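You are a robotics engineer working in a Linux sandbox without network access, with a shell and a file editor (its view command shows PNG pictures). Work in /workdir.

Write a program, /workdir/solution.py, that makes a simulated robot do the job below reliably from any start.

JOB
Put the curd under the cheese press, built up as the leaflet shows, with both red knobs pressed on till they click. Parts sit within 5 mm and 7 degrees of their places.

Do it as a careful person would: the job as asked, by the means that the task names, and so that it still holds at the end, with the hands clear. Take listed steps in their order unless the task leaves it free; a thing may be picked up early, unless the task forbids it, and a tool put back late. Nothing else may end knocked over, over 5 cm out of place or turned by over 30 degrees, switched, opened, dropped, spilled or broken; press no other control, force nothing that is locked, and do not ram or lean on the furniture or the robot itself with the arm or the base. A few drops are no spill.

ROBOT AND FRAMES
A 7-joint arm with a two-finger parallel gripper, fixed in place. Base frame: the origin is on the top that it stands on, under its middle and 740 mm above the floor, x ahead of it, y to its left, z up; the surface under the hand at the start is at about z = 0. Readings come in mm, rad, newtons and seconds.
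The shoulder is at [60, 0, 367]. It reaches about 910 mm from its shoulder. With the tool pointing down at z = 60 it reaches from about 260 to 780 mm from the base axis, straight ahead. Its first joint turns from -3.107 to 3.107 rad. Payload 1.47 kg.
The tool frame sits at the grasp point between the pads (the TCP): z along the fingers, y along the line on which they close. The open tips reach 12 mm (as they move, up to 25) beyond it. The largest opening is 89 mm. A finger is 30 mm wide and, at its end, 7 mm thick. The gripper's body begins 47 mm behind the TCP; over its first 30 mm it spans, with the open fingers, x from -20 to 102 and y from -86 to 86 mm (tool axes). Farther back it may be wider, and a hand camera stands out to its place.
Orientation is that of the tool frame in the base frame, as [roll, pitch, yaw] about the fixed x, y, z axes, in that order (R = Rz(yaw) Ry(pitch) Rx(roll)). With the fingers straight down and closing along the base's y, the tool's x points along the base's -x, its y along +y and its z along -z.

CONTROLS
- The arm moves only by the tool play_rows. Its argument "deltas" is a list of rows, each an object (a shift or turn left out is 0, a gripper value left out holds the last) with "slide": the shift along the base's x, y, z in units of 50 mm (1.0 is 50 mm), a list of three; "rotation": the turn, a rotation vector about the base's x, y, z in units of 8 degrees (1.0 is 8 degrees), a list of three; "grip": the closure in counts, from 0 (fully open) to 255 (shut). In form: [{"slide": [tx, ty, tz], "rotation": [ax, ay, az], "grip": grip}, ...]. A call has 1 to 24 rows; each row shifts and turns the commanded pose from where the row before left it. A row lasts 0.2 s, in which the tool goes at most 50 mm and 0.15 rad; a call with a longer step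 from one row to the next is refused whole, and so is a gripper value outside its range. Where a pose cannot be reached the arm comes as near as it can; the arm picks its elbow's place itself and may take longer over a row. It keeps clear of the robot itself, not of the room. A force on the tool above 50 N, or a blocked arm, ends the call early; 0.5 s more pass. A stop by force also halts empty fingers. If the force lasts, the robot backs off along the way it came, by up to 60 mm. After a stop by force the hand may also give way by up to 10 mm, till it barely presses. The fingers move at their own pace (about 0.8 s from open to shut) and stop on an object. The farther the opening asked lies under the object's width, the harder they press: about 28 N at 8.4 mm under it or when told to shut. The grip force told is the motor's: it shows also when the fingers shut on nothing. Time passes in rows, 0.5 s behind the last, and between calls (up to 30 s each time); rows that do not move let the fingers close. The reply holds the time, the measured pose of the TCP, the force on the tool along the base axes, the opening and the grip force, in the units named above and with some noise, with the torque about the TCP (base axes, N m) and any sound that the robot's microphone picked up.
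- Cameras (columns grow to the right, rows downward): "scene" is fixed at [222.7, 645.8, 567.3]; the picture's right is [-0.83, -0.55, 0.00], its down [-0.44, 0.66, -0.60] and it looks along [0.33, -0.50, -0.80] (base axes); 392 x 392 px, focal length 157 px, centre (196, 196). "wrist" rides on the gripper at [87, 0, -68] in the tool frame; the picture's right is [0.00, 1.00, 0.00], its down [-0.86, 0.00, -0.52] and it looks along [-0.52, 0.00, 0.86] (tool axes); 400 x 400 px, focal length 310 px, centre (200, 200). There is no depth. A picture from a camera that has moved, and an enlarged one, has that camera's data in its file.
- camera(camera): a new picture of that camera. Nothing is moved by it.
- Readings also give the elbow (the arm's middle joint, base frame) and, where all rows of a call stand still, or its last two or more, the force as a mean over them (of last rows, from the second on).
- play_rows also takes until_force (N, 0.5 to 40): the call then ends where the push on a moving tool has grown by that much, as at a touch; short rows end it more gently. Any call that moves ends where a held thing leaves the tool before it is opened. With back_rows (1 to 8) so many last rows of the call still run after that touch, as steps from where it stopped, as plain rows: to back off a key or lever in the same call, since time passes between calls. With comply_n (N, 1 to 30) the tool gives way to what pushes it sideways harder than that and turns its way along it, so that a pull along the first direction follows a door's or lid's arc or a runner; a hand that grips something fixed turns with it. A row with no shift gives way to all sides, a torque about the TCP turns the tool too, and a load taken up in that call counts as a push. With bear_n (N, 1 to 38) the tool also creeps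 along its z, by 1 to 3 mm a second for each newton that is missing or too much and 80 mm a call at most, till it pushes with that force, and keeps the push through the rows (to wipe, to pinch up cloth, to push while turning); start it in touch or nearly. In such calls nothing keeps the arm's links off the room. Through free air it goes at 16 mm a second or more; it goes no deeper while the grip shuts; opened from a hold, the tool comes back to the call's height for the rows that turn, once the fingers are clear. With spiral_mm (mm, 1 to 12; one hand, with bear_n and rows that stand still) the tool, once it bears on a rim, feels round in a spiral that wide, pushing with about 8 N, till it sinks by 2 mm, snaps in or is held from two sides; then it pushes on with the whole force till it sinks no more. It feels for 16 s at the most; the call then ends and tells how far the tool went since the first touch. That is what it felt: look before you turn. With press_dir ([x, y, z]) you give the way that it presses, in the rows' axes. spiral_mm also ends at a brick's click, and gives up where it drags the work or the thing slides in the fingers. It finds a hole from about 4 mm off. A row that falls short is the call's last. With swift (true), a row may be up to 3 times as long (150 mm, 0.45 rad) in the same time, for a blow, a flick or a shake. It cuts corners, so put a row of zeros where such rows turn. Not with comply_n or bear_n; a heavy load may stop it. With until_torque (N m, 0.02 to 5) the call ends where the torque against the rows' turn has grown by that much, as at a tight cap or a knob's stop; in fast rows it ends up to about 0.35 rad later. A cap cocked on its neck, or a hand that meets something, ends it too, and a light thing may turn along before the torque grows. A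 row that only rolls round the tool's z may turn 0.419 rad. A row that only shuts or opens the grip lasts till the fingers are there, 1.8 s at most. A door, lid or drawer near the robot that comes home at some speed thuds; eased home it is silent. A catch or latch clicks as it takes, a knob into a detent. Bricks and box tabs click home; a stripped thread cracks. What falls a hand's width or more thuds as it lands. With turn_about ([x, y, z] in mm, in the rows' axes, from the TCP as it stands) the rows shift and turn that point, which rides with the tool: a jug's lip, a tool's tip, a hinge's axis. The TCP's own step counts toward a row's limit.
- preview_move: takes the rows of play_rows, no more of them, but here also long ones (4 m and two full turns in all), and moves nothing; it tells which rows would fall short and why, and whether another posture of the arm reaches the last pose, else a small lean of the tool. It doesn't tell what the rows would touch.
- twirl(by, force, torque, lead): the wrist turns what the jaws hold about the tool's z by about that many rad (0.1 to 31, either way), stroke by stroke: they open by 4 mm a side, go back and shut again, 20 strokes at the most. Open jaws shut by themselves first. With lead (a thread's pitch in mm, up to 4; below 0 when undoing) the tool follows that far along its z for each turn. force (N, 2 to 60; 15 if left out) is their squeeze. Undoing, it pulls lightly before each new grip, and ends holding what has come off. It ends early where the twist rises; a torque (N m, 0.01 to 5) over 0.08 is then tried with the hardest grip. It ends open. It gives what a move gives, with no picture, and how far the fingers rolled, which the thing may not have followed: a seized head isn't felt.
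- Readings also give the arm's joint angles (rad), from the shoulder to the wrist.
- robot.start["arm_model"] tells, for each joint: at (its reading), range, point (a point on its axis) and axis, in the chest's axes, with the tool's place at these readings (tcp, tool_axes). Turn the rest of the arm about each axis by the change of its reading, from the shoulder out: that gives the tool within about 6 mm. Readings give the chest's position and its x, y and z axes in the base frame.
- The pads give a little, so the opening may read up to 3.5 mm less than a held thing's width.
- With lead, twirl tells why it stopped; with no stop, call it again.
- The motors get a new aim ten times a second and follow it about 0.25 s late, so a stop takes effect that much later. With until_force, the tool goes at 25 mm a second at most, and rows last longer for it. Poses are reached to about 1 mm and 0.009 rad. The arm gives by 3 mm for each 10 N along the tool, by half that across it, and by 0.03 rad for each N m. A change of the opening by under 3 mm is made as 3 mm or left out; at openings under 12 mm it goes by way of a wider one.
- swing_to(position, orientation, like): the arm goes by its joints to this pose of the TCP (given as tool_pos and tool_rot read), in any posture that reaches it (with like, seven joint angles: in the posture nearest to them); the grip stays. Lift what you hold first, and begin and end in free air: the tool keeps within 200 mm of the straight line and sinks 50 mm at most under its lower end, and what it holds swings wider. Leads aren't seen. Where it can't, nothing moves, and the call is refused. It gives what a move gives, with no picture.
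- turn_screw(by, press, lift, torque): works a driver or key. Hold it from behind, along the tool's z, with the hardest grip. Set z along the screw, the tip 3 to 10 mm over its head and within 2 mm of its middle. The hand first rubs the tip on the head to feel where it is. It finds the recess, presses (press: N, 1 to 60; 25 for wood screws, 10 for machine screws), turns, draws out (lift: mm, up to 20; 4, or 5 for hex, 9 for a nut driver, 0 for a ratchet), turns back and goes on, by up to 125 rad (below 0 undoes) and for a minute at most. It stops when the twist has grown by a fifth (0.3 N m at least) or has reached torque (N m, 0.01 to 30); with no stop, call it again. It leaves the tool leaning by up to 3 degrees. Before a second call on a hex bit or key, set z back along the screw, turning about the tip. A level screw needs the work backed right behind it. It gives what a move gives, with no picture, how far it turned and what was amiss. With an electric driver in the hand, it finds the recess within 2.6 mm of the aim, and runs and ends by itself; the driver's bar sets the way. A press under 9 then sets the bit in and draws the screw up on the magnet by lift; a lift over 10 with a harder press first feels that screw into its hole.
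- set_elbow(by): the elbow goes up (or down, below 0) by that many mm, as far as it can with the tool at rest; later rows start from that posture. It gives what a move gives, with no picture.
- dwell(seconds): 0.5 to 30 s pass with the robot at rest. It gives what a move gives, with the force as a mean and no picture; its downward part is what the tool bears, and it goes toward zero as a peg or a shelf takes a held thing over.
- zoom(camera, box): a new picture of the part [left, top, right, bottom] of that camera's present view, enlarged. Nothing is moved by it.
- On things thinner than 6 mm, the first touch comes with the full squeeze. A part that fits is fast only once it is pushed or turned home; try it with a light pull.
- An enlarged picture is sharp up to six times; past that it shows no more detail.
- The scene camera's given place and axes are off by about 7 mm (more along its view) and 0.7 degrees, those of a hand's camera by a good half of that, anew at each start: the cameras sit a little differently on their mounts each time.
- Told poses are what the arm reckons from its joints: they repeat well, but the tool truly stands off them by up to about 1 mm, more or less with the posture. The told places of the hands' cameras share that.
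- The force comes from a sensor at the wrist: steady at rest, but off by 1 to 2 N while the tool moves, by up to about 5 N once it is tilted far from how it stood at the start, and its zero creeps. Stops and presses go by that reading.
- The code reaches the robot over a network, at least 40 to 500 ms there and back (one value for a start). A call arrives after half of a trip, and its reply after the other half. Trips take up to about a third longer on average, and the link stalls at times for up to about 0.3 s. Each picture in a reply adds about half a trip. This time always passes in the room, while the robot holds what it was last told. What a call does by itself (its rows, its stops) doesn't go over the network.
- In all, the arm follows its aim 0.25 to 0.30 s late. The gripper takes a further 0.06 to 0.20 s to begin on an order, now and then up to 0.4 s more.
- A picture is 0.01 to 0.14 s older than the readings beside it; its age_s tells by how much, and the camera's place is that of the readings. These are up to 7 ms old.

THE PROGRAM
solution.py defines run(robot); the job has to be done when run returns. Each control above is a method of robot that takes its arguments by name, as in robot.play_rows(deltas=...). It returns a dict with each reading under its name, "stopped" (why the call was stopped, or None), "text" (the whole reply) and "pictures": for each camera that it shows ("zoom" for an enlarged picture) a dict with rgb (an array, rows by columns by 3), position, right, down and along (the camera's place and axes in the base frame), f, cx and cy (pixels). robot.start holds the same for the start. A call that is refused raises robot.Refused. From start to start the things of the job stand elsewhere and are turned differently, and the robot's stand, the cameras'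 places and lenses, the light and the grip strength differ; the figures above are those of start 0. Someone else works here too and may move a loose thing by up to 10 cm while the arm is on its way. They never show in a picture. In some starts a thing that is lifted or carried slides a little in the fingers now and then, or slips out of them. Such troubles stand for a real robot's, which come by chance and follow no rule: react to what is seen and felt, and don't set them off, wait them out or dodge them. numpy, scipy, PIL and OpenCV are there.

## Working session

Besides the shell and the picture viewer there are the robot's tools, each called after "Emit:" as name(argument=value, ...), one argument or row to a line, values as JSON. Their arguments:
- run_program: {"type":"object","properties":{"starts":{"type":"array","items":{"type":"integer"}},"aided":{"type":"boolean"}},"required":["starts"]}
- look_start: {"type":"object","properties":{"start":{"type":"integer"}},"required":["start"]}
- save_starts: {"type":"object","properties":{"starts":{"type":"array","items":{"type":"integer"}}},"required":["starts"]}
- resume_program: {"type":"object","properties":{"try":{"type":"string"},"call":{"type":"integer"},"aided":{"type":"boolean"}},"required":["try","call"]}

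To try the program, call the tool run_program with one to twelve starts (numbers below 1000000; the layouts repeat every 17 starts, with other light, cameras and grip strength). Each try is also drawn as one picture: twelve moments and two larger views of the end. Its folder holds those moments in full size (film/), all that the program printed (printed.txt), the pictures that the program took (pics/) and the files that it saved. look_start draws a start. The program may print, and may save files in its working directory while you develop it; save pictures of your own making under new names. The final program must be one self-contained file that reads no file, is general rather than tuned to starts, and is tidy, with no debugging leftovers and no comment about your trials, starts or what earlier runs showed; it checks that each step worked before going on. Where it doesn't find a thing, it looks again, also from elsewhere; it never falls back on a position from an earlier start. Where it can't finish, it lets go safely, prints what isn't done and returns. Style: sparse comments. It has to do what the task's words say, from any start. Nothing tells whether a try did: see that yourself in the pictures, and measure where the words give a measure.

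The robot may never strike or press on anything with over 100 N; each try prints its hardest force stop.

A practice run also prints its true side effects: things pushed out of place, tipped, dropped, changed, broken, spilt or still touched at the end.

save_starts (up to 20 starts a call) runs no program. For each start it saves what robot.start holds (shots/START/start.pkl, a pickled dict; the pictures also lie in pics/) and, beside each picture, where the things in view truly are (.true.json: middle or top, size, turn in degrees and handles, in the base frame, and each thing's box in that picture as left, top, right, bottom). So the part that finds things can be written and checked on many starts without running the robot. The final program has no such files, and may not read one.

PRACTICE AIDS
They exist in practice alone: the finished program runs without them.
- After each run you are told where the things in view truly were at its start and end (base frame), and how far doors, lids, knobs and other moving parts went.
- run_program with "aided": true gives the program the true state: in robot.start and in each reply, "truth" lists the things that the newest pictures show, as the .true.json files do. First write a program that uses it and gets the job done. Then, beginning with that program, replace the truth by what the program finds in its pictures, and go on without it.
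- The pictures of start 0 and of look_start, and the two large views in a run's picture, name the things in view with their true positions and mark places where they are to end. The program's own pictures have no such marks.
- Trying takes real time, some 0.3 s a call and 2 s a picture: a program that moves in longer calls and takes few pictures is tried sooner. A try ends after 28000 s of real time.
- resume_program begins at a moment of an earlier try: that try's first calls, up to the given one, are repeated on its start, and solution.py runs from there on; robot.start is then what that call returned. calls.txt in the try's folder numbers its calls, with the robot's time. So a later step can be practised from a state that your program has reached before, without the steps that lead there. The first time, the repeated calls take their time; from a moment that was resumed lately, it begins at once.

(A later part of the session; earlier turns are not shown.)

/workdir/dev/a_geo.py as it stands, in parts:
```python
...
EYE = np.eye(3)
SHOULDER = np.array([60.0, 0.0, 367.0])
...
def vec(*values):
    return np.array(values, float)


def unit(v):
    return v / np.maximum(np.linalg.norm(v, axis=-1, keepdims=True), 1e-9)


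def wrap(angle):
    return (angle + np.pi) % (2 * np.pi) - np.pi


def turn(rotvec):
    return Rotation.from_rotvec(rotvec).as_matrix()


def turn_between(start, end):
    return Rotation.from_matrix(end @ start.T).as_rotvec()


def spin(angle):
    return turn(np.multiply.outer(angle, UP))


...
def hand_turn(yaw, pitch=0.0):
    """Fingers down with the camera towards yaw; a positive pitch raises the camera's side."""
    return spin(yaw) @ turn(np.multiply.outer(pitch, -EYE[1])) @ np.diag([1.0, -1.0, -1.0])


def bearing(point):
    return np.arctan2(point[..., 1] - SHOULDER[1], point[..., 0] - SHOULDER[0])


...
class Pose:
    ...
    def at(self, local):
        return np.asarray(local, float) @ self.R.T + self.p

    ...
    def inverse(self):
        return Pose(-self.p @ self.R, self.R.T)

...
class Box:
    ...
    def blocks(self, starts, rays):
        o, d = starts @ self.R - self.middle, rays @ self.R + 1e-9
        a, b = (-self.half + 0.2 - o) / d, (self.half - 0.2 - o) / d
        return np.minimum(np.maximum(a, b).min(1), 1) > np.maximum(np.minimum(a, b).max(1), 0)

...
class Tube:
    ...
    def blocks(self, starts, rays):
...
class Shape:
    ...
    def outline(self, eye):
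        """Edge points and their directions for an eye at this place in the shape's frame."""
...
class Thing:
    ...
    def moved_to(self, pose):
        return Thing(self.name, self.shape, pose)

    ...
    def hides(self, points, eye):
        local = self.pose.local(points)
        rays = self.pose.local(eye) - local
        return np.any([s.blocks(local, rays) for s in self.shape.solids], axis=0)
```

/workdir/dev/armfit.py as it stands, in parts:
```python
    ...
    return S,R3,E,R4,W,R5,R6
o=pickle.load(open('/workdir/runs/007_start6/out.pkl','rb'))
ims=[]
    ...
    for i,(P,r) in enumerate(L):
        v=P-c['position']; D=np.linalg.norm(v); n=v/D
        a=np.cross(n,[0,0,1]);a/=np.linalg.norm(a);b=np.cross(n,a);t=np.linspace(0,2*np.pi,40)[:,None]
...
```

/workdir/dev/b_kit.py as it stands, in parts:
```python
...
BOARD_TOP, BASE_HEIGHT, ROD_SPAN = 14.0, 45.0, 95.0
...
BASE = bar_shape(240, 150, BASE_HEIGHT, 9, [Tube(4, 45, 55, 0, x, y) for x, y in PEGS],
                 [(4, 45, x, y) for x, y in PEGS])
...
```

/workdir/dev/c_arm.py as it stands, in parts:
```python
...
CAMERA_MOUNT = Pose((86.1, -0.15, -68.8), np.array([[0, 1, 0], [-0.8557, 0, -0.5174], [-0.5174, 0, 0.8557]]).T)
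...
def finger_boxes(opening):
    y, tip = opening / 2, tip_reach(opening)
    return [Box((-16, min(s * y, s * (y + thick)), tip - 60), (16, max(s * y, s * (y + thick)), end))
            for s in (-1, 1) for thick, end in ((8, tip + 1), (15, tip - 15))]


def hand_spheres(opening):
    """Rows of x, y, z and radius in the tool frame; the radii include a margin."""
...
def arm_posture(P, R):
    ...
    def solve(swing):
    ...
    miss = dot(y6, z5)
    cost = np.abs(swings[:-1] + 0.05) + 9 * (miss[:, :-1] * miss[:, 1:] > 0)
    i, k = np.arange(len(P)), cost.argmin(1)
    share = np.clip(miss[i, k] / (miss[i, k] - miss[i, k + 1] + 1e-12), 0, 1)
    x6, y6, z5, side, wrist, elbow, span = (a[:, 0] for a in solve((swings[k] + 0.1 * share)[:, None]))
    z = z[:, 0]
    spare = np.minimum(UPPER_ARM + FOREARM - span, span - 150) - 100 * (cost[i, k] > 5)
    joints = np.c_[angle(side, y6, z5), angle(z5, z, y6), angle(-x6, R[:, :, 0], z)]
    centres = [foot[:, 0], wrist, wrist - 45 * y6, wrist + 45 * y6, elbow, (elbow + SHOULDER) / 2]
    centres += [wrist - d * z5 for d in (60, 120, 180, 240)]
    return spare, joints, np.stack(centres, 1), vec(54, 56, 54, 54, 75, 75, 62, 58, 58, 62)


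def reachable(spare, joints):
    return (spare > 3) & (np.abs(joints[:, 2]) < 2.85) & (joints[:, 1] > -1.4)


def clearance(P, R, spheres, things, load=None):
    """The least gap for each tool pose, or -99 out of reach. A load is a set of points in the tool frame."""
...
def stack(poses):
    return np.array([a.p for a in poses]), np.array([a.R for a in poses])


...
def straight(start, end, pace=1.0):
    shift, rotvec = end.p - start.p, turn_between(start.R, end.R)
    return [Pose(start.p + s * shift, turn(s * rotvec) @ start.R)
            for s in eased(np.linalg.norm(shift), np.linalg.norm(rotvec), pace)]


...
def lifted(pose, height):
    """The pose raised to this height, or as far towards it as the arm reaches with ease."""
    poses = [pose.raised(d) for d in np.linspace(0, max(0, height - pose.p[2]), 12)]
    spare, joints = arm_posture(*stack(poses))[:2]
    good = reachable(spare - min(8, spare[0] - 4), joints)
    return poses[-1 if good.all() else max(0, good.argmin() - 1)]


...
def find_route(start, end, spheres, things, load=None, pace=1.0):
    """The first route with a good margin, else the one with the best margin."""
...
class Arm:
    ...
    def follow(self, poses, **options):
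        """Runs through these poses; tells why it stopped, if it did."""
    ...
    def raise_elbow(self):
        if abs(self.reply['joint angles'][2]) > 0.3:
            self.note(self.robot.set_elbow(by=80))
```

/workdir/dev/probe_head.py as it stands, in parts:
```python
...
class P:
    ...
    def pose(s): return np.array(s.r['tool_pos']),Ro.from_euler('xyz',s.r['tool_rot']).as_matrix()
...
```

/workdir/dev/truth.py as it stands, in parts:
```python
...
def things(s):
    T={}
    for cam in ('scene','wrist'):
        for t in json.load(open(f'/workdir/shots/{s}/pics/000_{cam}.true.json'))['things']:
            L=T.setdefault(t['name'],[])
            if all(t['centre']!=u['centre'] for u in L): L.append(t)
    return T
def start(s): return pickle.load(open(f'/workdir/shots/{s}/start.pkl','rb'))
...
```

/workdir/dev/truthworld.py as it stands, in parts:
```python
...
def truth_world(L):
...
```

View /workdir/m.png

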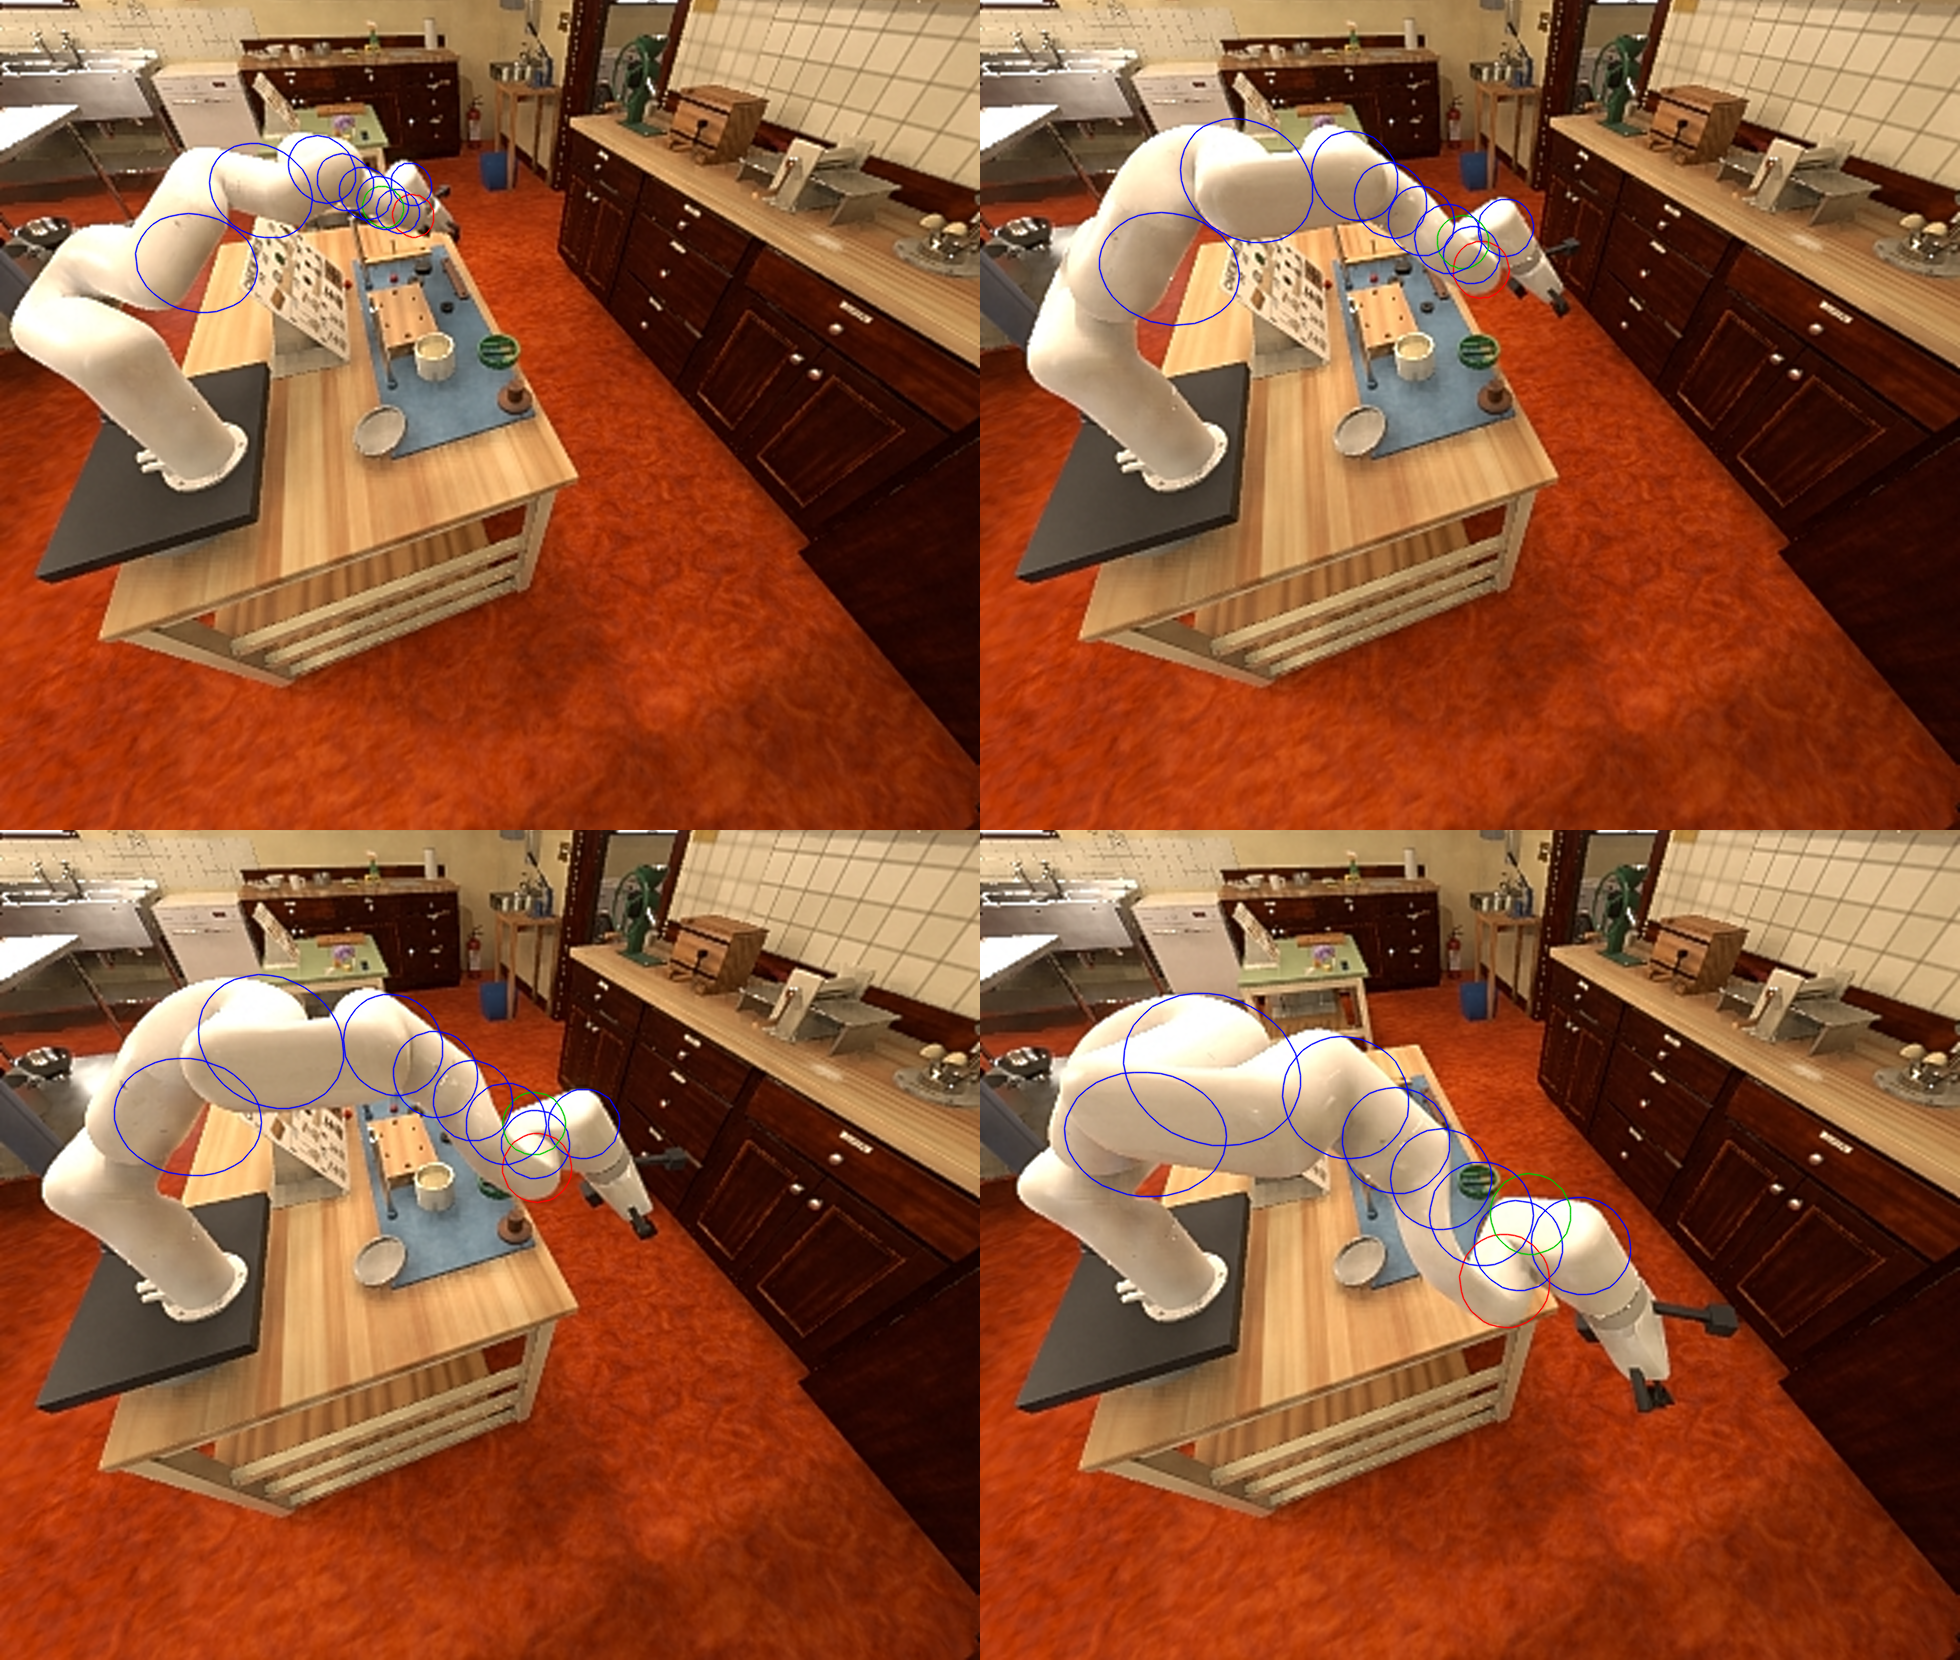

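```bash
cd /workdir; python3 - <<'E'
import re,pickle,numpy as np
s=open('dev/c_arm.py').read()
old=s[s.index("    centres = [foot"):s.index("def reachable")]
new='''    centres = [foot[:, 0], wrist, elbow, elbow - 50 * side, (elbow + SHOULDER) / 2]
    centres += [wrist - d * z5 - e * y6 for d, e in ((0, 50), (60, 52), (115, 25), (175, 0), (240, 0))]
    return spare, joints, np.stack(centres, 1), vec(54, 56, 72, 68, 70, 55, 50, 56, 56, 62)


'''
open('dev/c_arm.py','w').write(s.replace(old,new))
c=pickle.load(open('runs/007_start6/out.pkl','rb'))['b']
for u,v in ((268,365),(258,515),(40,575),(105,385)):
    u=u/2.5;v=(v+150)/2.5
    d=c['along']+c['right']*(u-c['cx'])/c['f']+c['down']*(v-c['cy'])/c['f']
    print(c['position']+d*(100-c['position'][2])/d[2])
E
cat > dev/d_vis.py <<'E'
# ---------------------------------------------------------------- pictures

class View:
    """A picture with its camera. The mount is the camera's measured offset from its told place."""

    def __init__(self, picture, mount=None, opening=None):
        axes = np.c_[picture['right'], picture['down'], picture['along']]
        self.told = Pose(picture['position'], Rotation.from_matrix(axes).as_matrix())
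        self.camera = self.told @ mount if mount else self.told
        self.tool = self.told @ CAMERA_MOUNT.inverse()
        self.f, self.centre = picture['f'], vec(picture['cx'], picture['cy']) - 0.5
        self.size = picture['rgb'].shape[0]
        self.colour = cv2.GaussianBlur(np.log(picture['rgb'].astype(np.float32) + 20), (0, 0), 0.9)
        self.gx, self.gy = (cv2.Sobel(self.colour, -1, *order, scale=0.125) for order in ((1, 0), (0, 1)))
        self.fingers = [] if opening is None else finger_boxes(opening)

    def project(self, points):
        local = self.camera.local(points)
        depth = np.maximum(local[..., 2], 1)
        return self.centre + self.f * local[..., :2] / depth[..., None], depth

    def shows(self, points, things=()):
        flat = points.reshape(-1, 3)
        uv, depth = self.project(flat)
        seen = (depth > 30) & (uv > 2).all(1) & (uv < self.size - 3).all(1)
        for box in self.fingers:
            local = self.tool.local(flat[seen])
            seen[seen] = ~box.blocks(local, self.tool.local(self.camera.p) - local)
        for thing in things:
            if seen.any():
                rays, to = unit(flat[seen] - self.camera.p), thing.middle - self.camera.p
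                if (to @ to - (rays @ to) ** 2).min() < thing.shape.reach ** 2:
                    seen[seen] = ~thing.hides(flat[seen], self.camera.p)
        return seen.reshape(points.shape[:-1])

    @staticmethod
    def sample(image, uv):
        flat = uv.reshape(-1, 2).astype(np.float32)
        grid = np.vstack([flat, np.zeros((-len(flat) % 512 + 512, 2), np.float32)]).reshape(-1, 512, 2)
        values = cv2.remap(image, grid, None, cv2.INTER_LINEAR, borderMode=cv2.BORDER_REPLICATE)
        return values.reshape(-1, *image.shape[2:])[:len(flat)].reshape(uv.shape[:-1] + image.shape[2:])

    def tints(self, points):
        """Log red and log blue against green, and the brightness, at these points."""
        red, green, blue = np.moveaxis(self.sample(self.colour, self.project(points)[0]), -1, 0)
        return red - green, blue - green, green

    def normals(self, points, tangents):
        uv, depth = self.project(points)
        along = unit(self.project(points + tangents)[0] - uv)
        return uv, np.stack([-along[..., 1], along[..., 0]], -1), depth

    def contrast(self, uv, normals):
        """The change of colour along the normals, and how much like a clean edge that is, from 0 to 1."""
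        gx, gy = self.sample(self.gx, uv), self.sample(self.gy, uv)
        across = ((gx * normals[..., :1] + gy * normals[..., 1:]) ** 2).sum(-1)
        total = (gx * gx + gy * gy).sum(-1) + 1e-9
        return np.sqrt(across), across / (across + 0.022 ** 2) * (across / total) ** 8

    def edges_near(self, uv, normals, spread):
        """Offsets in pixels of the edges along each normal, and their weights, which fall off with the spread."""
        stride = max(1.0, spread / 6)
        count = int(2.5 * spread / stride) + 2
        offsets = np.arange(-count, count + 1) * stride
        slope, quality = self.contrast(uv[:, None] + offsets[:, None] * normals[:, None], normals[:, None])
        before, here, after = slope[:, :-2], slope[:, 1:-1], slope[:, 2:]
        peaks = (here > before) & (here >= after)
        places = offsets[1:-1] + np.where(peaks, 0.5 * stride * (after - before) / (2 * here - before - after + 1e-9), 0)
        return places, peaks * quality[:, 1:-1] * np.exp(-0.5 * (places / spread) ** 2)


def visible_edges(thing, view, others):
    """The thing's edge points and directions, in its own frame, that this view shows."""
    points, tangents = thing.shape.outline(thing.pose.local(view.camera.p))
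    seen = view.shows(thing.pose.at(points), [thing, *others])
    return points[seen], tangents[seen]


def edge_pull(view, points, tangents, spread):
    """For each point: how far its edge is off in pixels, with what weight, and the pixels per mm of its shift."""
    uv, normals, depth = view.normals(points, tangents)
    spread = max(0.8, spread * view.f / np.median(depth))
    places, weights = view.edges_near(uv, normals, spread)
    total = weights.sum(1)
    miss = (weights * places).sum(1) / (total + 1e-9)
    gain = np.c_[normals * view.f, -((uv - view.centre) * normals).sum(1)] / depth[:, None] @ view.camera.R.T
    return miss, total / (total + 0.25) / spread ** 2, gain, weights.max(1)


def match(thing, views, others=()):
    """The share of the thing's visible edges that the pictures bear out."""
    hits = []
    for view in views:
        points, tangents = visible_edges(thing, view, others)
        if len(points):
            hits.extend(edge_pull(view, thing.pose.at(points), tangents @ thing.pose.R.T, 0.5)[3])
    return np.sum(hits) / (len(hits) + 4)


def fit(thing, views, others=(), spread=4.0, loose=(30, 30, 1.5, 0.002, 0.002, 0.3), rounds=10):
    """Draws the thing's edges onto those of the pictures. Loose bounds its shifts and turns about the base axes."""
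    stiffness, moved = 4 / np.square(loose), np.zeros(6)
    for i, width in enumerate(np.r_[np.geomspace(spread, 0.4, rounds - 2), 0.4, 0.4]):
        if i % 3 == 0:
            outlines = [visible_edges(thing, view, others) for view in views]
        middle, normal, pull = thing.middle, np.diag(stiffness), -stiffness * moved
        for view, (points, tangents) in zip(views, outlines):
            if len(points):
                points = thing.pose.at(points)
                miss, weight, gain, _ = edge_pull(view, points, tangents @ thing.pose.R.T, width)
                jacobian = np.c_[gain, np.cross(points - middle, gain)]
                normal = normal + jacobian.T * weight @ jacobian
                pull = pull + jacobian.T @ (weight * miss)
        step = 1.4 ** (i < rounds - 2) * np.linalg.solve(normal, pull)
        if thing.shape.round:
            step[3:] -= (step[3:] @ thing.pose.axis) * thing.pose.axis
        moved += step
        R = turn(step[3:]) @ thing.pose.R
        thing = thing.moved_to(Pose(middle + step[:3] - R @ thing.shape.middle, R))
    return thing


def find_board(views):
    """The board's rough place, from its blue in pictures laid flat. None if they don't show it."""
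    cell, half = 6.0, 170
    axis = np.arange(-half, half + 1) * cell
    ground = np.stack(np.broadcast_arrays(axis[None], axis[:, None], BOARD_TOP), -1)
    evidence = np.zeros(ground.shape[:2], np.float32)
    for view in views:
        red, blue, _ = view.tints(ground)
        evidence += view.shows(ground) * (1.0 * (blue - red > 0.12) * (red < -0.05) - 1.0 * (blue - red < -0.4))
    evidence, best = np.clip(evidence, -1, 1), (0, None)
    patch = ground[half - 80:half + 81, half - 80:half + 81]
    for yaw in np.radians(np.arange(0, 360, 2)):
        x, y, _ = np.moveaxis(patch @ spin(yaw), -1, 0)
        outside = np.maximum(np.abs(x) - 390, np.abs(y + 60) - 160)
        pattern = np.where((np.abs(x) < 120) & (np.abs(y) < 75), -1, (outside < 0) - 0.5 * (np.abs(outside - 20) < 20))
        _, score, _, (i, j) = cv2.minMaxLoc(cv2.filter2D(evidence, -1, pattern.astype(np.float32)))
        if score > best[0]:
            best = score, Pose((axis[i], axis[j], 0), spin(yaw))
    return best[1] if best[0] > 2000 else None


E
cat > dev/build.sh <<'E'
#!/bin/bash
cd /workdir
cat dev/a_geo.py dev/b_kit.py dev/c_arm.py dev/d_vis.py $(ls dev/e_*.py dev/f_*.py 2>/dev/null) > dev/lib_core.py
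cat dev/lib_core.py dev/truthworld.py > dev/lib.py
if [ -n "$1" ]; then cat dev/lib.py "$@" > solution.py; else cat dev/lib_core.py > solution.py; fi
E
chmod +x dev/build.sh; dev/build.sh; cat > dev/t_board.py <<'E'
from lib import *
import truth,time,os
for s in sorted(map(int,os.listdir('/workdir/shots'))):
    d=truth.start(s); T=truth.things(s); W=truth_world(sum(T.values(),[]))
    t=time.time()
    B=find_board([View(d['pictures']['scene']),View(d['pictures']['wrist'],None,88.8)])
    print(s,None if B is None else (np.round(B.p-W[0].pose.p)[:2],round(np.degrees(wrap(B.yaw-W[0].pose.yaw)),1)),round(time.time()-t,1))
E
cd dev; python3 t_board.py
```

```text
[123.20199597 210.81513887 100.        ]
[ 132.21228626 -135.19983797  100.        ]
[-156.94553434 -127.16442663  100.        ]
[-196.60783134  258.54023075  100.        ]
0 (array([ 0., 12.]), np.float64(-1.6)) 1.0
1 (array([1., 5.]), np.float64(0.0)) 1.1
2 (array([-2., -3.]), np.float64(1.8)) 1.1
3 (array([ 1., -6.]), np.float64(0.0)) 1.1
4 (array([2., 3.]), np.float64(0.3)) 1.1
5 (array([ 6., -1.]), np.float64(0.3)) 1.1
6 (array([-3., -6.]), np.float64(-1.3)) 1.1
7 (array([7., 2.]), np.float64(-0.2)) 1.1
8 (array([-4.,  7.]), np.float64(0.4)) 1.1
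9 (array([5., 2.]), np.float64(0.8)) 1.1
10 (array([-8.,  3.]), np.float64(-0.0)) 1.1
11 (array([ 6., -5.]), np.float64(-0.6)) 1.0
12 (array([  6., -18.]), np.float64(0.6)) 1.0
13 (array([1., 2.]), np.float64(0.0)) 1.1
14 (array([ 1., -2.]), np.float64(0.6)) 1.2
15 (array([-8.,  5.]), np.float64(0.0)) 1.1
16 (array([-8., -2.]), np.float64(1.4)) 1.2
```

Emit:
save_starts(
  starts=[17,18,19,20,21,22,23,24,25,26,27,28,29,30,31,32,33],
)

```text
shots/17: start.pkl, pics/000_scene.true.json, pics/000_wrist.true.json
shots/18: start.pkl, pics/000_scene.true.json, pics/000_wrist.true.json
shots/19: start.pkl, pics/000_scene.true.json, pics/000_wrist.true.json
shots/20: start.pkl, pics/000_scene.true.json, pics/000_wrist.true.json
shots/21: start.pkl, pics/000_scene.true.json, pics/000_wrist.true.json
shots/22: start.pkl, pics/000_scene.true.json, pics/000_wrist.true.json
shots/23: start.pkl, pics/000_scene.true.json, pics/000_wrist.true.json
shots/24: start.pkl, pics/000_scene.true.json, pics/000_wrist.true.json
shots/25: start.pkl, pics/000_scene.true.json, pics/000_wrist.true.json
shots/26: start.pkl, pics/000_scene.true.json, pics/000_wrist.true.json
shots/27: start.pkl, pics/000_scene.true.json, pics/000_wrist.true.json
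shots/28: start.pkl, pics/000_scene.true.json, pics/000_wrist.true.json
shots/29: start.pkl, pics/000_scene.true.json, pics/000_wrist.true.json
shots/30: start.pkl, pics/000_scene.true.json, pics/000_wrist.true.json
shots/31: start.pkl, pics/000_scene.true.json, pics/000_wrist.true.json
shots/32: start.pkl, pics/000_scene.true.json, pics/000_wrist.true.json
shots/33: start.pkl, pics/000_scene.true.json, pics/000_wrist.true.json
```

```bash
cd /workdir; (cd dev; python3 t_board.py | tail -17 | tr '\n' ' '); cat > dev/p_collect.py <<'E'
import pickle
def viewpoints(target,distance,yaws,pitches):
    out=[]
    for yaw,pitch in itertools.product(yaws,pitches):
        R=hand_turn(bearing(target)+yaw,pitch)
        out.append(Pose(target-R@CAMERA_MOUNT.at([0,-0.08*distance,distance]),R))
    return out
def run(robot):
    arm=Arm(robot); W=truth_world(robot.start['truth']); out=[]
    B=W[0].pose
    def look(tag,target,dist,yaws,pitches,zoom=None):
        c=viewpoints(target,dist,yaws,pitches)
        g=clearance(*stack(c),hand_spheres(arm.opening),W)
        for e,gap in zip(c,g):
            if gap<15: continue
            try: r=find_route(arm.aim,e,hand_spheres(arm.opening),W)
            except Trouble: continue
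            st=arm.follow(r)
            if st: print('STOP',st)
            if abs(arm.reply['joint angles'][2]*np.sin(arm.reply['joint angles'][1]))>0.2: arm.raise_elbow()
            if zoom:
                h=min(200,max(34,zoom*310/dist)); box=[int(200-h),int(max(0,175-h)),int(200+h),int(max(0,175-h))+int(200+h)-int(200-h)]
                pic=robot.zoom(camera='wrist',box=box)['pictures']['zoom']
            else: pic=robot.camera(camera='wrist')['pictures']['wrist']
            out.append((tag,pic,arm.width,arm.pose.p,arm.pose.R)); return
        print('no view',tag)
    arm.follow(straight(arm.aim,lifted(arm.aim,360)))
    xs=[-350,-120,120,350]
    if np.linalg.norm(B.at([xs[0],0,0])-arm.aim.p)>np.linalg.norm(B.at([xs[-1],0,0])-arm.aim.p): xs=xs[::-1]
    for x in xs: look('far',B.at([x,-50,14]),450,[0,0.6,-0.6,1.5,-1.5],[0.5,0.25,0])
    for x,y in ((xs[3]*0.6,120),(xs[0]*0.6,120)): look('far',B.at([x,y,14]),470,[0,0.6,-0.6],[0,0.25,0.5])
    for yaw in (-2.3,-0.8,0.8,2.3): look('near',B.at([0,0,59]),220,[yaw,yaw*0.8,yaw*1.15],[0,0.2])
    for t in sorted(W[1:],key=lambda t:B.local(t.middle)[0]):
        if t.name in('leaflet','cheese press base'): continue
        if t.name=='guide rod': look(t.name,t.pose.at([0,0,240]),170,[0,0.6,-0.6,1.5,-1.5],[0,0.3,0.6],50)
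        else: look(t.name,t.middle,200 if t.shape.reach<100 else 260,[0,0.6,-0.6,1.5,-1.5],[0,0.3,0.6,0.8],t.shape.reach+15)
    pickle.dump((robot.start,out),open('out.pkl','wb'))
E
dev/build.sh dev/p_collect.py
```

```text
17 (array([-7.,  6.]), np.float64(0.4)) 0.9 18 (array([ 1., -7.]), np.float64(0.0)) 0.9 19 (array([4., 3.]), np.float64(-0.2)) 0.9 20 (array([-11.,  -6.]), np.float64(0.0)) 0.9 21 (array([ 8., -3.]), np.float64(0.3)) 0.9 22 (array([-6., -7.]), np.float64(0.3)) 0.9 23 (array([ 3., -6.]), np.float64(0.7)) 0.9 24 (array([-5.,  8.]), np.float64(-0.2)) 0.9 25 (array([-4., -5.]), np.float64(0.4)) 0.9 26 (array([-7., -4.]), np.float64(-1.2)) 0.9 27 (array([-2., -3.]), np.float64(-0.0)) 0.9 28 (array([ 6., -5.]), np.float64(-0.6)) 0.9 29 (array([6., 0.]), np.float64(0.6)) 0.9 30 (array([-5., -4.]), np.float64(0.0)) 0.9 31 (array([ 7., -2.]), np.float64(0.6)) 0.9 32 (array([-2., -1.]), np.float64(0.0)) 0.9 33 (array([-14.,  10.]), np.float64(1.4)) 0.9 
```

Emit:
run_program(
  starts=[0,6,15],
  aided=true,
)

```text
start 0: the program ran to its end; ended at 106 s after 57 calls; force stops 0; side effects: none; picture: runs/009_start0/film.png
truly, at the start (base frame, mm): cheese press base middle [378.0, 384.0, 42.0], turned 90.0 degrees; guide rod middle [312.0, 180.0, 143.0], turned 90.0 degrees; guide rod middle [315.0, 590.0, 143.0], turned 90.0 degrees; whey dish middle [270.0, 74.0, 23.0], turned 80.0 degrees; draining rack middle [574.0, 68.0, 27.0], turned -1.0 degrees; curd hoop middle [409.0, 93.0, 52.0], turned 3.0 degrees; press follower middle [523.0, 292.0, 44.0], turned -105.0 degrees; pressing bar middle [421.0, 719.0, 62.0], turned 180.0 degrees; large iron weight middle [492.0, 628.0, 25.0], turned 90.0 degrees; medium iron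 weight middle [492.0, 543.0, 23.0], turned 90.0 degrees; small iron weight middle [301.0, 645.0, 22.0], turned 142.0 degrees; top tie bar middle [569.0, 533.0, 31.0], turned 90.0 degrees; rod end knob middle [328.0, 540.0, 24.0], turned 178.0 degrees; rod end knob middle [515.0, 427.0, 24.0], turned 159.0 degrees; cheese press leaflet middle [132.0, 395.0, 133.0], turned 89.0 degrees; dairy board middle [438.0, 384.0, 17.0], turned 90.0 degrees
truly, at the end (base frame, mm): cheese press base middle [378.0, 384.0, 42.0], turned 90.0 degrees; guide rod middle [312.0, 180.0, 143.0], turned 90.0 degrees; guide rod middle [315.0, 590.0, 143.0], turned 90.0 degrees; whey dish middle [270.0, 74.0, 23.0], turned 80.0 degrees; draining rack middle [574.0, 68.0, 27.0], turned -1.0 degrees; curd hoop middle [409.0, 93.0, 52.0], turned 3.0 degrees; press follower middle [523.0, 292.0, 44.0], turned -105.0 degrees; pressing bar middle [421.0, 719.0, 62.0], turned 180.0 degrees; large iron weight middle [492.0, 628.0, 25.0], turned 90.0 degrees; medium iron weight middle [492.0, 543.0, 23.0], turned 90.0 degrees; small iron weight middle [301.0, 645.0, 22.0], turned 142.0 degrees; top tie bar middle [569.0, 533.0, 31.0], turned 90.0 degrees; rod end knob middle [328.0, 540.0, 24.0], turned 178.0 degrees; dairy board middle [438.0, 384.0, 17.0], turned 90.0 degrees; cheese press leaflet middle [132.0, 395.0, 133.0], turned 89.0 degrees

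start 6: the program ran to its end; ended at 90 s after 49 calls; force stops 0; side effects: none; picture: runs/009_start6/film.png
truly, at the start (base frame, mm): cheese press base middle [447.0, 342.0, 42.0], turned 91.0 degrees; guide rod middle [387.0, 135.0, 143.0], turned 91.0 degrees; guide rod middle [378.0, 545.0, 143.0], turned 91.0 degrees; whey dish middle [345.0, 12.0, 22.0], turned -78.0 degrees; draining rack middle [656.0, 153.0, 27.0], turned 168.0 degrees; curd hoop middle [497.0, 160.0, 52.0], turned -5.0 degrees; press follower middle [642.0, 4.0, 44.0], turned 161.0 degrees; pressing bar middle [480.0, 677.0, 62.0], turned -179.0 degrees; large iron weight middle [554.0, 589.0, 25.0], turned 91.0 degrees; medium iron weight middle [517.0, 522.0, 23.0], turned -179.0 degrees; small iron weight middle [579.0, 370.0, 22.0], turned 43.0 degrees; top tie bar middle [634.0, 496.0, 31.0], turned 91.0 degrees; rod end knob middle [457.0, 559.0, 24.0], turned -109.0 degrees; rod end knob middle [316.0, 585.0, 13.0], turned 102.0 degrees; cheese press leaflet middle [206.0, 466.0, 133.0], turned 89.0 degrees
truly, at the end (base frame, mm): cheese press base middle [447.0, 342.0, 42.0], turned 91.0 degrees; guide rod middle [387.0, 135.0, 143.0], turned 91.0 degrees; guide rod middle [378.0, 545.0, 143.0], turned 91.0 degrees; whey dish middle [345.0, 12.0, 22.0], turned -78.0 degrees; draining rack middle [656.0, 153.0, 27.0], turned 168.0 degrees; curd hoop middle [497.0, 160.0, 52.0], turned -5.0 degrees; press follower middle [642.0, 4.0, 44.0], turned 161.0 degrees; pressing bar middle [480.0, 677.0, 62.0], turned -179.0 degrees; large iron weight middle [554.0, 589.0, 25.0], turned 91.0 degrees; medium iron weight middle [517.0, 522.0, 23.0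], turned -179.0 degrees; small iron weight middle [579.0, 370.0, 22.0], turned 43.0 degrees; top tie bar middle [634.0, 496.0, 31.0], turned 91.0 degrees; rod end knob middle [457.0, 559.0, 24.0], turned -109.0 degrees; rod end knob middle [316.0, 585.0, 13.0], turned 102.0 degrees; cheese press leaflet middle [206.0, 466.0, 133.0], turned 89.0 degrees; dairy board middle [507.0, 343.0, 17.0], turned 91.0 degrees
no view rod end knob

start 15: the program ran to its end; ended at 92 s after 52 calls; force stops 0; side effects: none; picture: runs/009_start15/film.png
truly, at the start (base frame, mm): cheese press base middle [350.0, -335.0, 42.0], turned 0.0 degrees; guide rod middle [145.0, -270.0, 143.0], turned 0.0 degrees; guide rod middle [555.0, -270.0, 143.0], turned 0.0 degrees; whey dish middle [11.0, -276.0, 24.0], turned 135.0 degrees; draining rack middle [-3.0, -530.0, 27.0], turned 149.0 degrees; curd hoop middle [305.0, -473.0, 52.0], turned 3.0 degrees; press follower middle [149.0, -545.0, 44.0], turned -175.0 degrees; pressing bar middle [685.0, -375.0, 62.0], turned 90.0 degrees; large iron weight middle [564.0, -454.0, 25.0], turned -48.0 degrees; medium iron weight middle [510.0, -317.0, 23.0], turned 178.0 degrees; small iron weight middle [601.0, -228.0, 18.0], turned -167.0 degrees; top tie bar middle [500.0, -525.0, 31.0], turned 0.0 degrees; rod end knob middle [784.0, -358.0, 10.0], turned 151.0 degrees; rod end knob middle [762.0, -304.0, 13.0], turned -79.0 degrees; cheese press leaflet middle [449.0, -84.0, 133.0], turned -3.0 degrees; dairy board middle [350.0, -395.0, 17.0], turned 0.0 degrees
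truly, at the end (base frame, mm): cheese press base middle [350.0, -335.0, 42.0], turned 0.0 degrees; guide rod middle [145.0, -270.0, 143.0], turned 0.0 degrees; guide rod middle [555.0, -270.0, 143.0], turned 0.0 degrees; whey dish middle [11.0, -276.0, 24.0], turned 135.0 degrees; draining rack middle [-3.0, -530.0, 27.0], turned 149.0 degrees; curd hoop middle [305.0, -473.0, 52.0], turned 3.0 degrees; press follower middle [149.0, -545.0, 44.0], turned -175.0 degrees; pressing bar middle [685.0, -375.0, 62.0], turned 90.0 degrees; large iron weight middle [564.0, -454.0, 25.0], turned -48.0 degrees; medium iron weight middle [510.0, -317.0, 23.0], turned 178.0 degrees; top tie bar middle [500.0, -525.0, 31.0], turned 0.0 degrees; rod end knob middle [784.0, -358.0, 10.0], turned 151.0 degrees; rod end knob middle [762.0, -304.0, 13.0], turned -79.0 degrees; cheese press leaflet middle [449.0, -84.0, 133.0], turned -3.0 degrees; dairy board middle [350.0, -395.0, 17.0], turned 0.0 degrees
```

```bash
cd /workdir; cat >> dev/d_vis.py <<'E'
def calibrate(views, base, others, mount, spread):
    """Fits the wrist camera's mount and the base's place together, from pictures taken all round the base."""
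    stiffness = np.diag(4 / np.square([30, 30, 1, 0.001, 0.001, 0.3, 6, 6, 6, 0.02, 0.02, 0.02]))
    moved = np.zeros(12)
    for width in np.r_[np.geomspace(spread, 0.4, 14), 0.4, 0.4]:
        normal, pull = stiffness.copy(), -stiffness @ moved
        for view in views:
            view.camera = view.told @ mount
            points, tangents = visible_edges(base, view, others)
            if len(points) > 20:
                points = base.pose.at(points)
                miss, weight, gain, _ = edge_pull(view, points, tangents @ base.pose.R.T, width)
                local = gain @ view.camera.R
                jacobian = np.c_[gain, np.cross(points - base.pose.p, gain), -local,
                                 -np.cross(view.camera.local(points), local)]
                normal += jacobian.T * weight @ jacobian
                pull += jacobian.T @ (weight * miss)
        step = np.linalg.solve(normal, pull)
        moved += step
        base = base.moved_to(Pose(base.pose.p + step[:3], turn(step[3:6]) @ base.pose.R))
        mount = mount @ Pose(step[6:9], turn(step[9:]))
    for view in views:
        view.camera = view.told @ mount
    return base, mount


E
dev/build.sh; cat > dev/viz.py <<'E'
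from lib import *
import pickle,glob
np.set_printoptions(suppress=True,precision=2,linewidth=150)
def load(f):
    st,out=pickle.load(open(f,'rb')); V=[]
    for tag,pic,w,p,R in out:
        v=View(pic,None,w); v.tag=tag; v.rgb=pic['rgb']; v.tp=Pose(p,R); V.append(v)
    return st,truth_world(st['truth']),V
def draw(v,things,others=(),S=1.25,text=''):
    im=cv2.resize(np.ascontiguousarray(v.rgb[...,::-1]),None,fx=S,fy=S,interpolation=cv2.INTER_CUBIC)
    for t in things:
        P,T=visible_edges(t,v,[o for o in others if o is not t])
        if not len(P): continue
        P=t.pose.at(P); q=edge_pull(v,P,T@t.pose.R.T,0.5)[3]
        for (a,b),qq in zip((v.project(P)[0]+0.5)*S-0.5,q):
            cv2.circle(im,(int(round(a*8)),int(round(b*8))),8,(0,255,0) if qq>0.4 else (255,0,255),-1,cv2.LINE_AA,3)
    cv2.putText(im,text,(3,14),0,0.5,(0,255,255),1,cv2.LINE_AA)
    return im
def mont(ims,n,f='/workdir/m.png'):
    ims=list(ims); sz=ims[0].shape[:2]; ims=[cv2.resize(i,sz[::-1]) if i.shape[:2]!=sz else i for i in ims]
    ims+=[ims[0]*0]*(-len(ims)%n)
    cv2.imwrite(f,np.vstack([np.hstack(ims[i:i+n]) for i in range(0,len(ims),n)]))
E
cat > dev/t_cal.py <<'E'
from viz import *
import sys,time
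ims=[]
for f in sorted(glob.glob('/workdir/runs/009*/out.pkl')):
    st,W,V=load(f); base=[t for t in W if t.shape is BASE][0]; O=[t for t in W if t is not base]
    C=[v for v in V if v.tag in('far','near')]
    t=time.time()
    b,m=calibrate([v for v in C if v.tag=='far'],base,O,Pose(),6)
    print('far',b.pose.p-base.pose.p,m.p,np.degrees(turn_between(EYE,m.R)),time.time()-t)
    b,m=calibrate(C,b,O,m,3)
    print('all',b.pose.p-base.pose.p,m.p,np.degrees(turn_between(EYE,m.R)),match(b,C,O))
    for v in C:
        if len(visible_edges(b,v,O)[0])>100:
            g=fit(b,[v],O,2); print('   ',v.tag,g.pose.p-b.pose.p,round(np.degrees(g.pose.yaw-b.pose.yaw),2),round(match(g,[v],O),2))
    if not ims:
        ims=[draw(v,[b]+[W[0]]+[t for t in W if t.name=='leaflet'],W[:0]) for v in C]
    pickle.dump((m.p,m.R),open(f.replace('out','mount'),'wb'))
mont(ims[:8],4)
E
cd dev; python3 t_cal.py
```

```text
far [0.8  0.17 0.12] [ 1.18  4.41 -7.24] [-0.19  0.03  0.  ] 0.18632817268371582
all [0.6  0.3  0.11] [ 1.28  4.1  -7.2 ] [-0.24 -0.01 -0.01] 0.775539681640548
    far [-0.13  0.39 -0.4 ] 0.01 0.78
    far [ 0.07 -0.03  0.03] -0.03 0.79
    far [ 0.22 -0.11  0.15] -0.05 0.83
    far [ 0.04 -0.22 -0.12] 0.01 0.7
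    far [-0.13  0.1   0.5 ] 0.19 0.75
    far [ 0.14 -0.01  0.29] -0.05 0.84
    near [-0.05  0.69 -0.39] -0.07 0.78
    near [-0.01  0.18 -0.35] 0.02 0.74
    near [ 0.1  -0.42 -0.25] -0.01 0.81
    near [-0.15 -0.09  0.27] 0.01 0.8
far [-0.57  0.38 -0.76] [4.04 0.97 1.91] [-0.2   0.04  0.36] 0.1687917709350586
all [-0.02  0.19 -1.31] [3.57 0.88 1.96] [-0.14  0.07  0.32] 0.7924688074026537
    far [ 0.15 -0.18 -0.06] -0.09 0.74
    far [-0.15  0.14  0.37] 0.0 0.86
    far [-0.06 -0.07  0.27] 0.0 0.82
    far [ 0.02 -0.21  0.56] -0.14 0.68
    far [0.25 0.13 0.38] 0.07 0.79
    near [ 0.24 -0.05 -0.13] -0.01 0.82
    near [-0.14 -0.07 -0.05] 0.02 0.75
    near [-0.42  0.15 -0.46] 0.01 0.83
    near [0.12 0.03 0.12] -0.01 0.8
far [ 0.63 -0.32 -0.82] [ 3.72 -3.03 -6.25] [ 0.06 -0.22 -0.37] 0.18080973625183105
all [ 0.12 -0.35 -0.88] [ 3.89 -3.55 -6.16] [-0.06 -0.29 -0.39] 0.8226724584434683
    far [ 0.22 -0.    0.21] 0.05 0.89
    far [-0.09  0.12 -0.01] 0.02 0.86
    far [0.25 0.15 0.07] -0.06 0.78
    far [ 0.05 -0.34  0.03] 0.05 0.83
    near [ 0.09  0.12 -0.38] -0.02 0.85
    near [-0.04 -0.1   0.02] -0.01 0.77
    near [-0.11 -0.25 -0.27] -0.01 0.83
    near [-0.06  0.13  0.15] -0.02 0.83
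```

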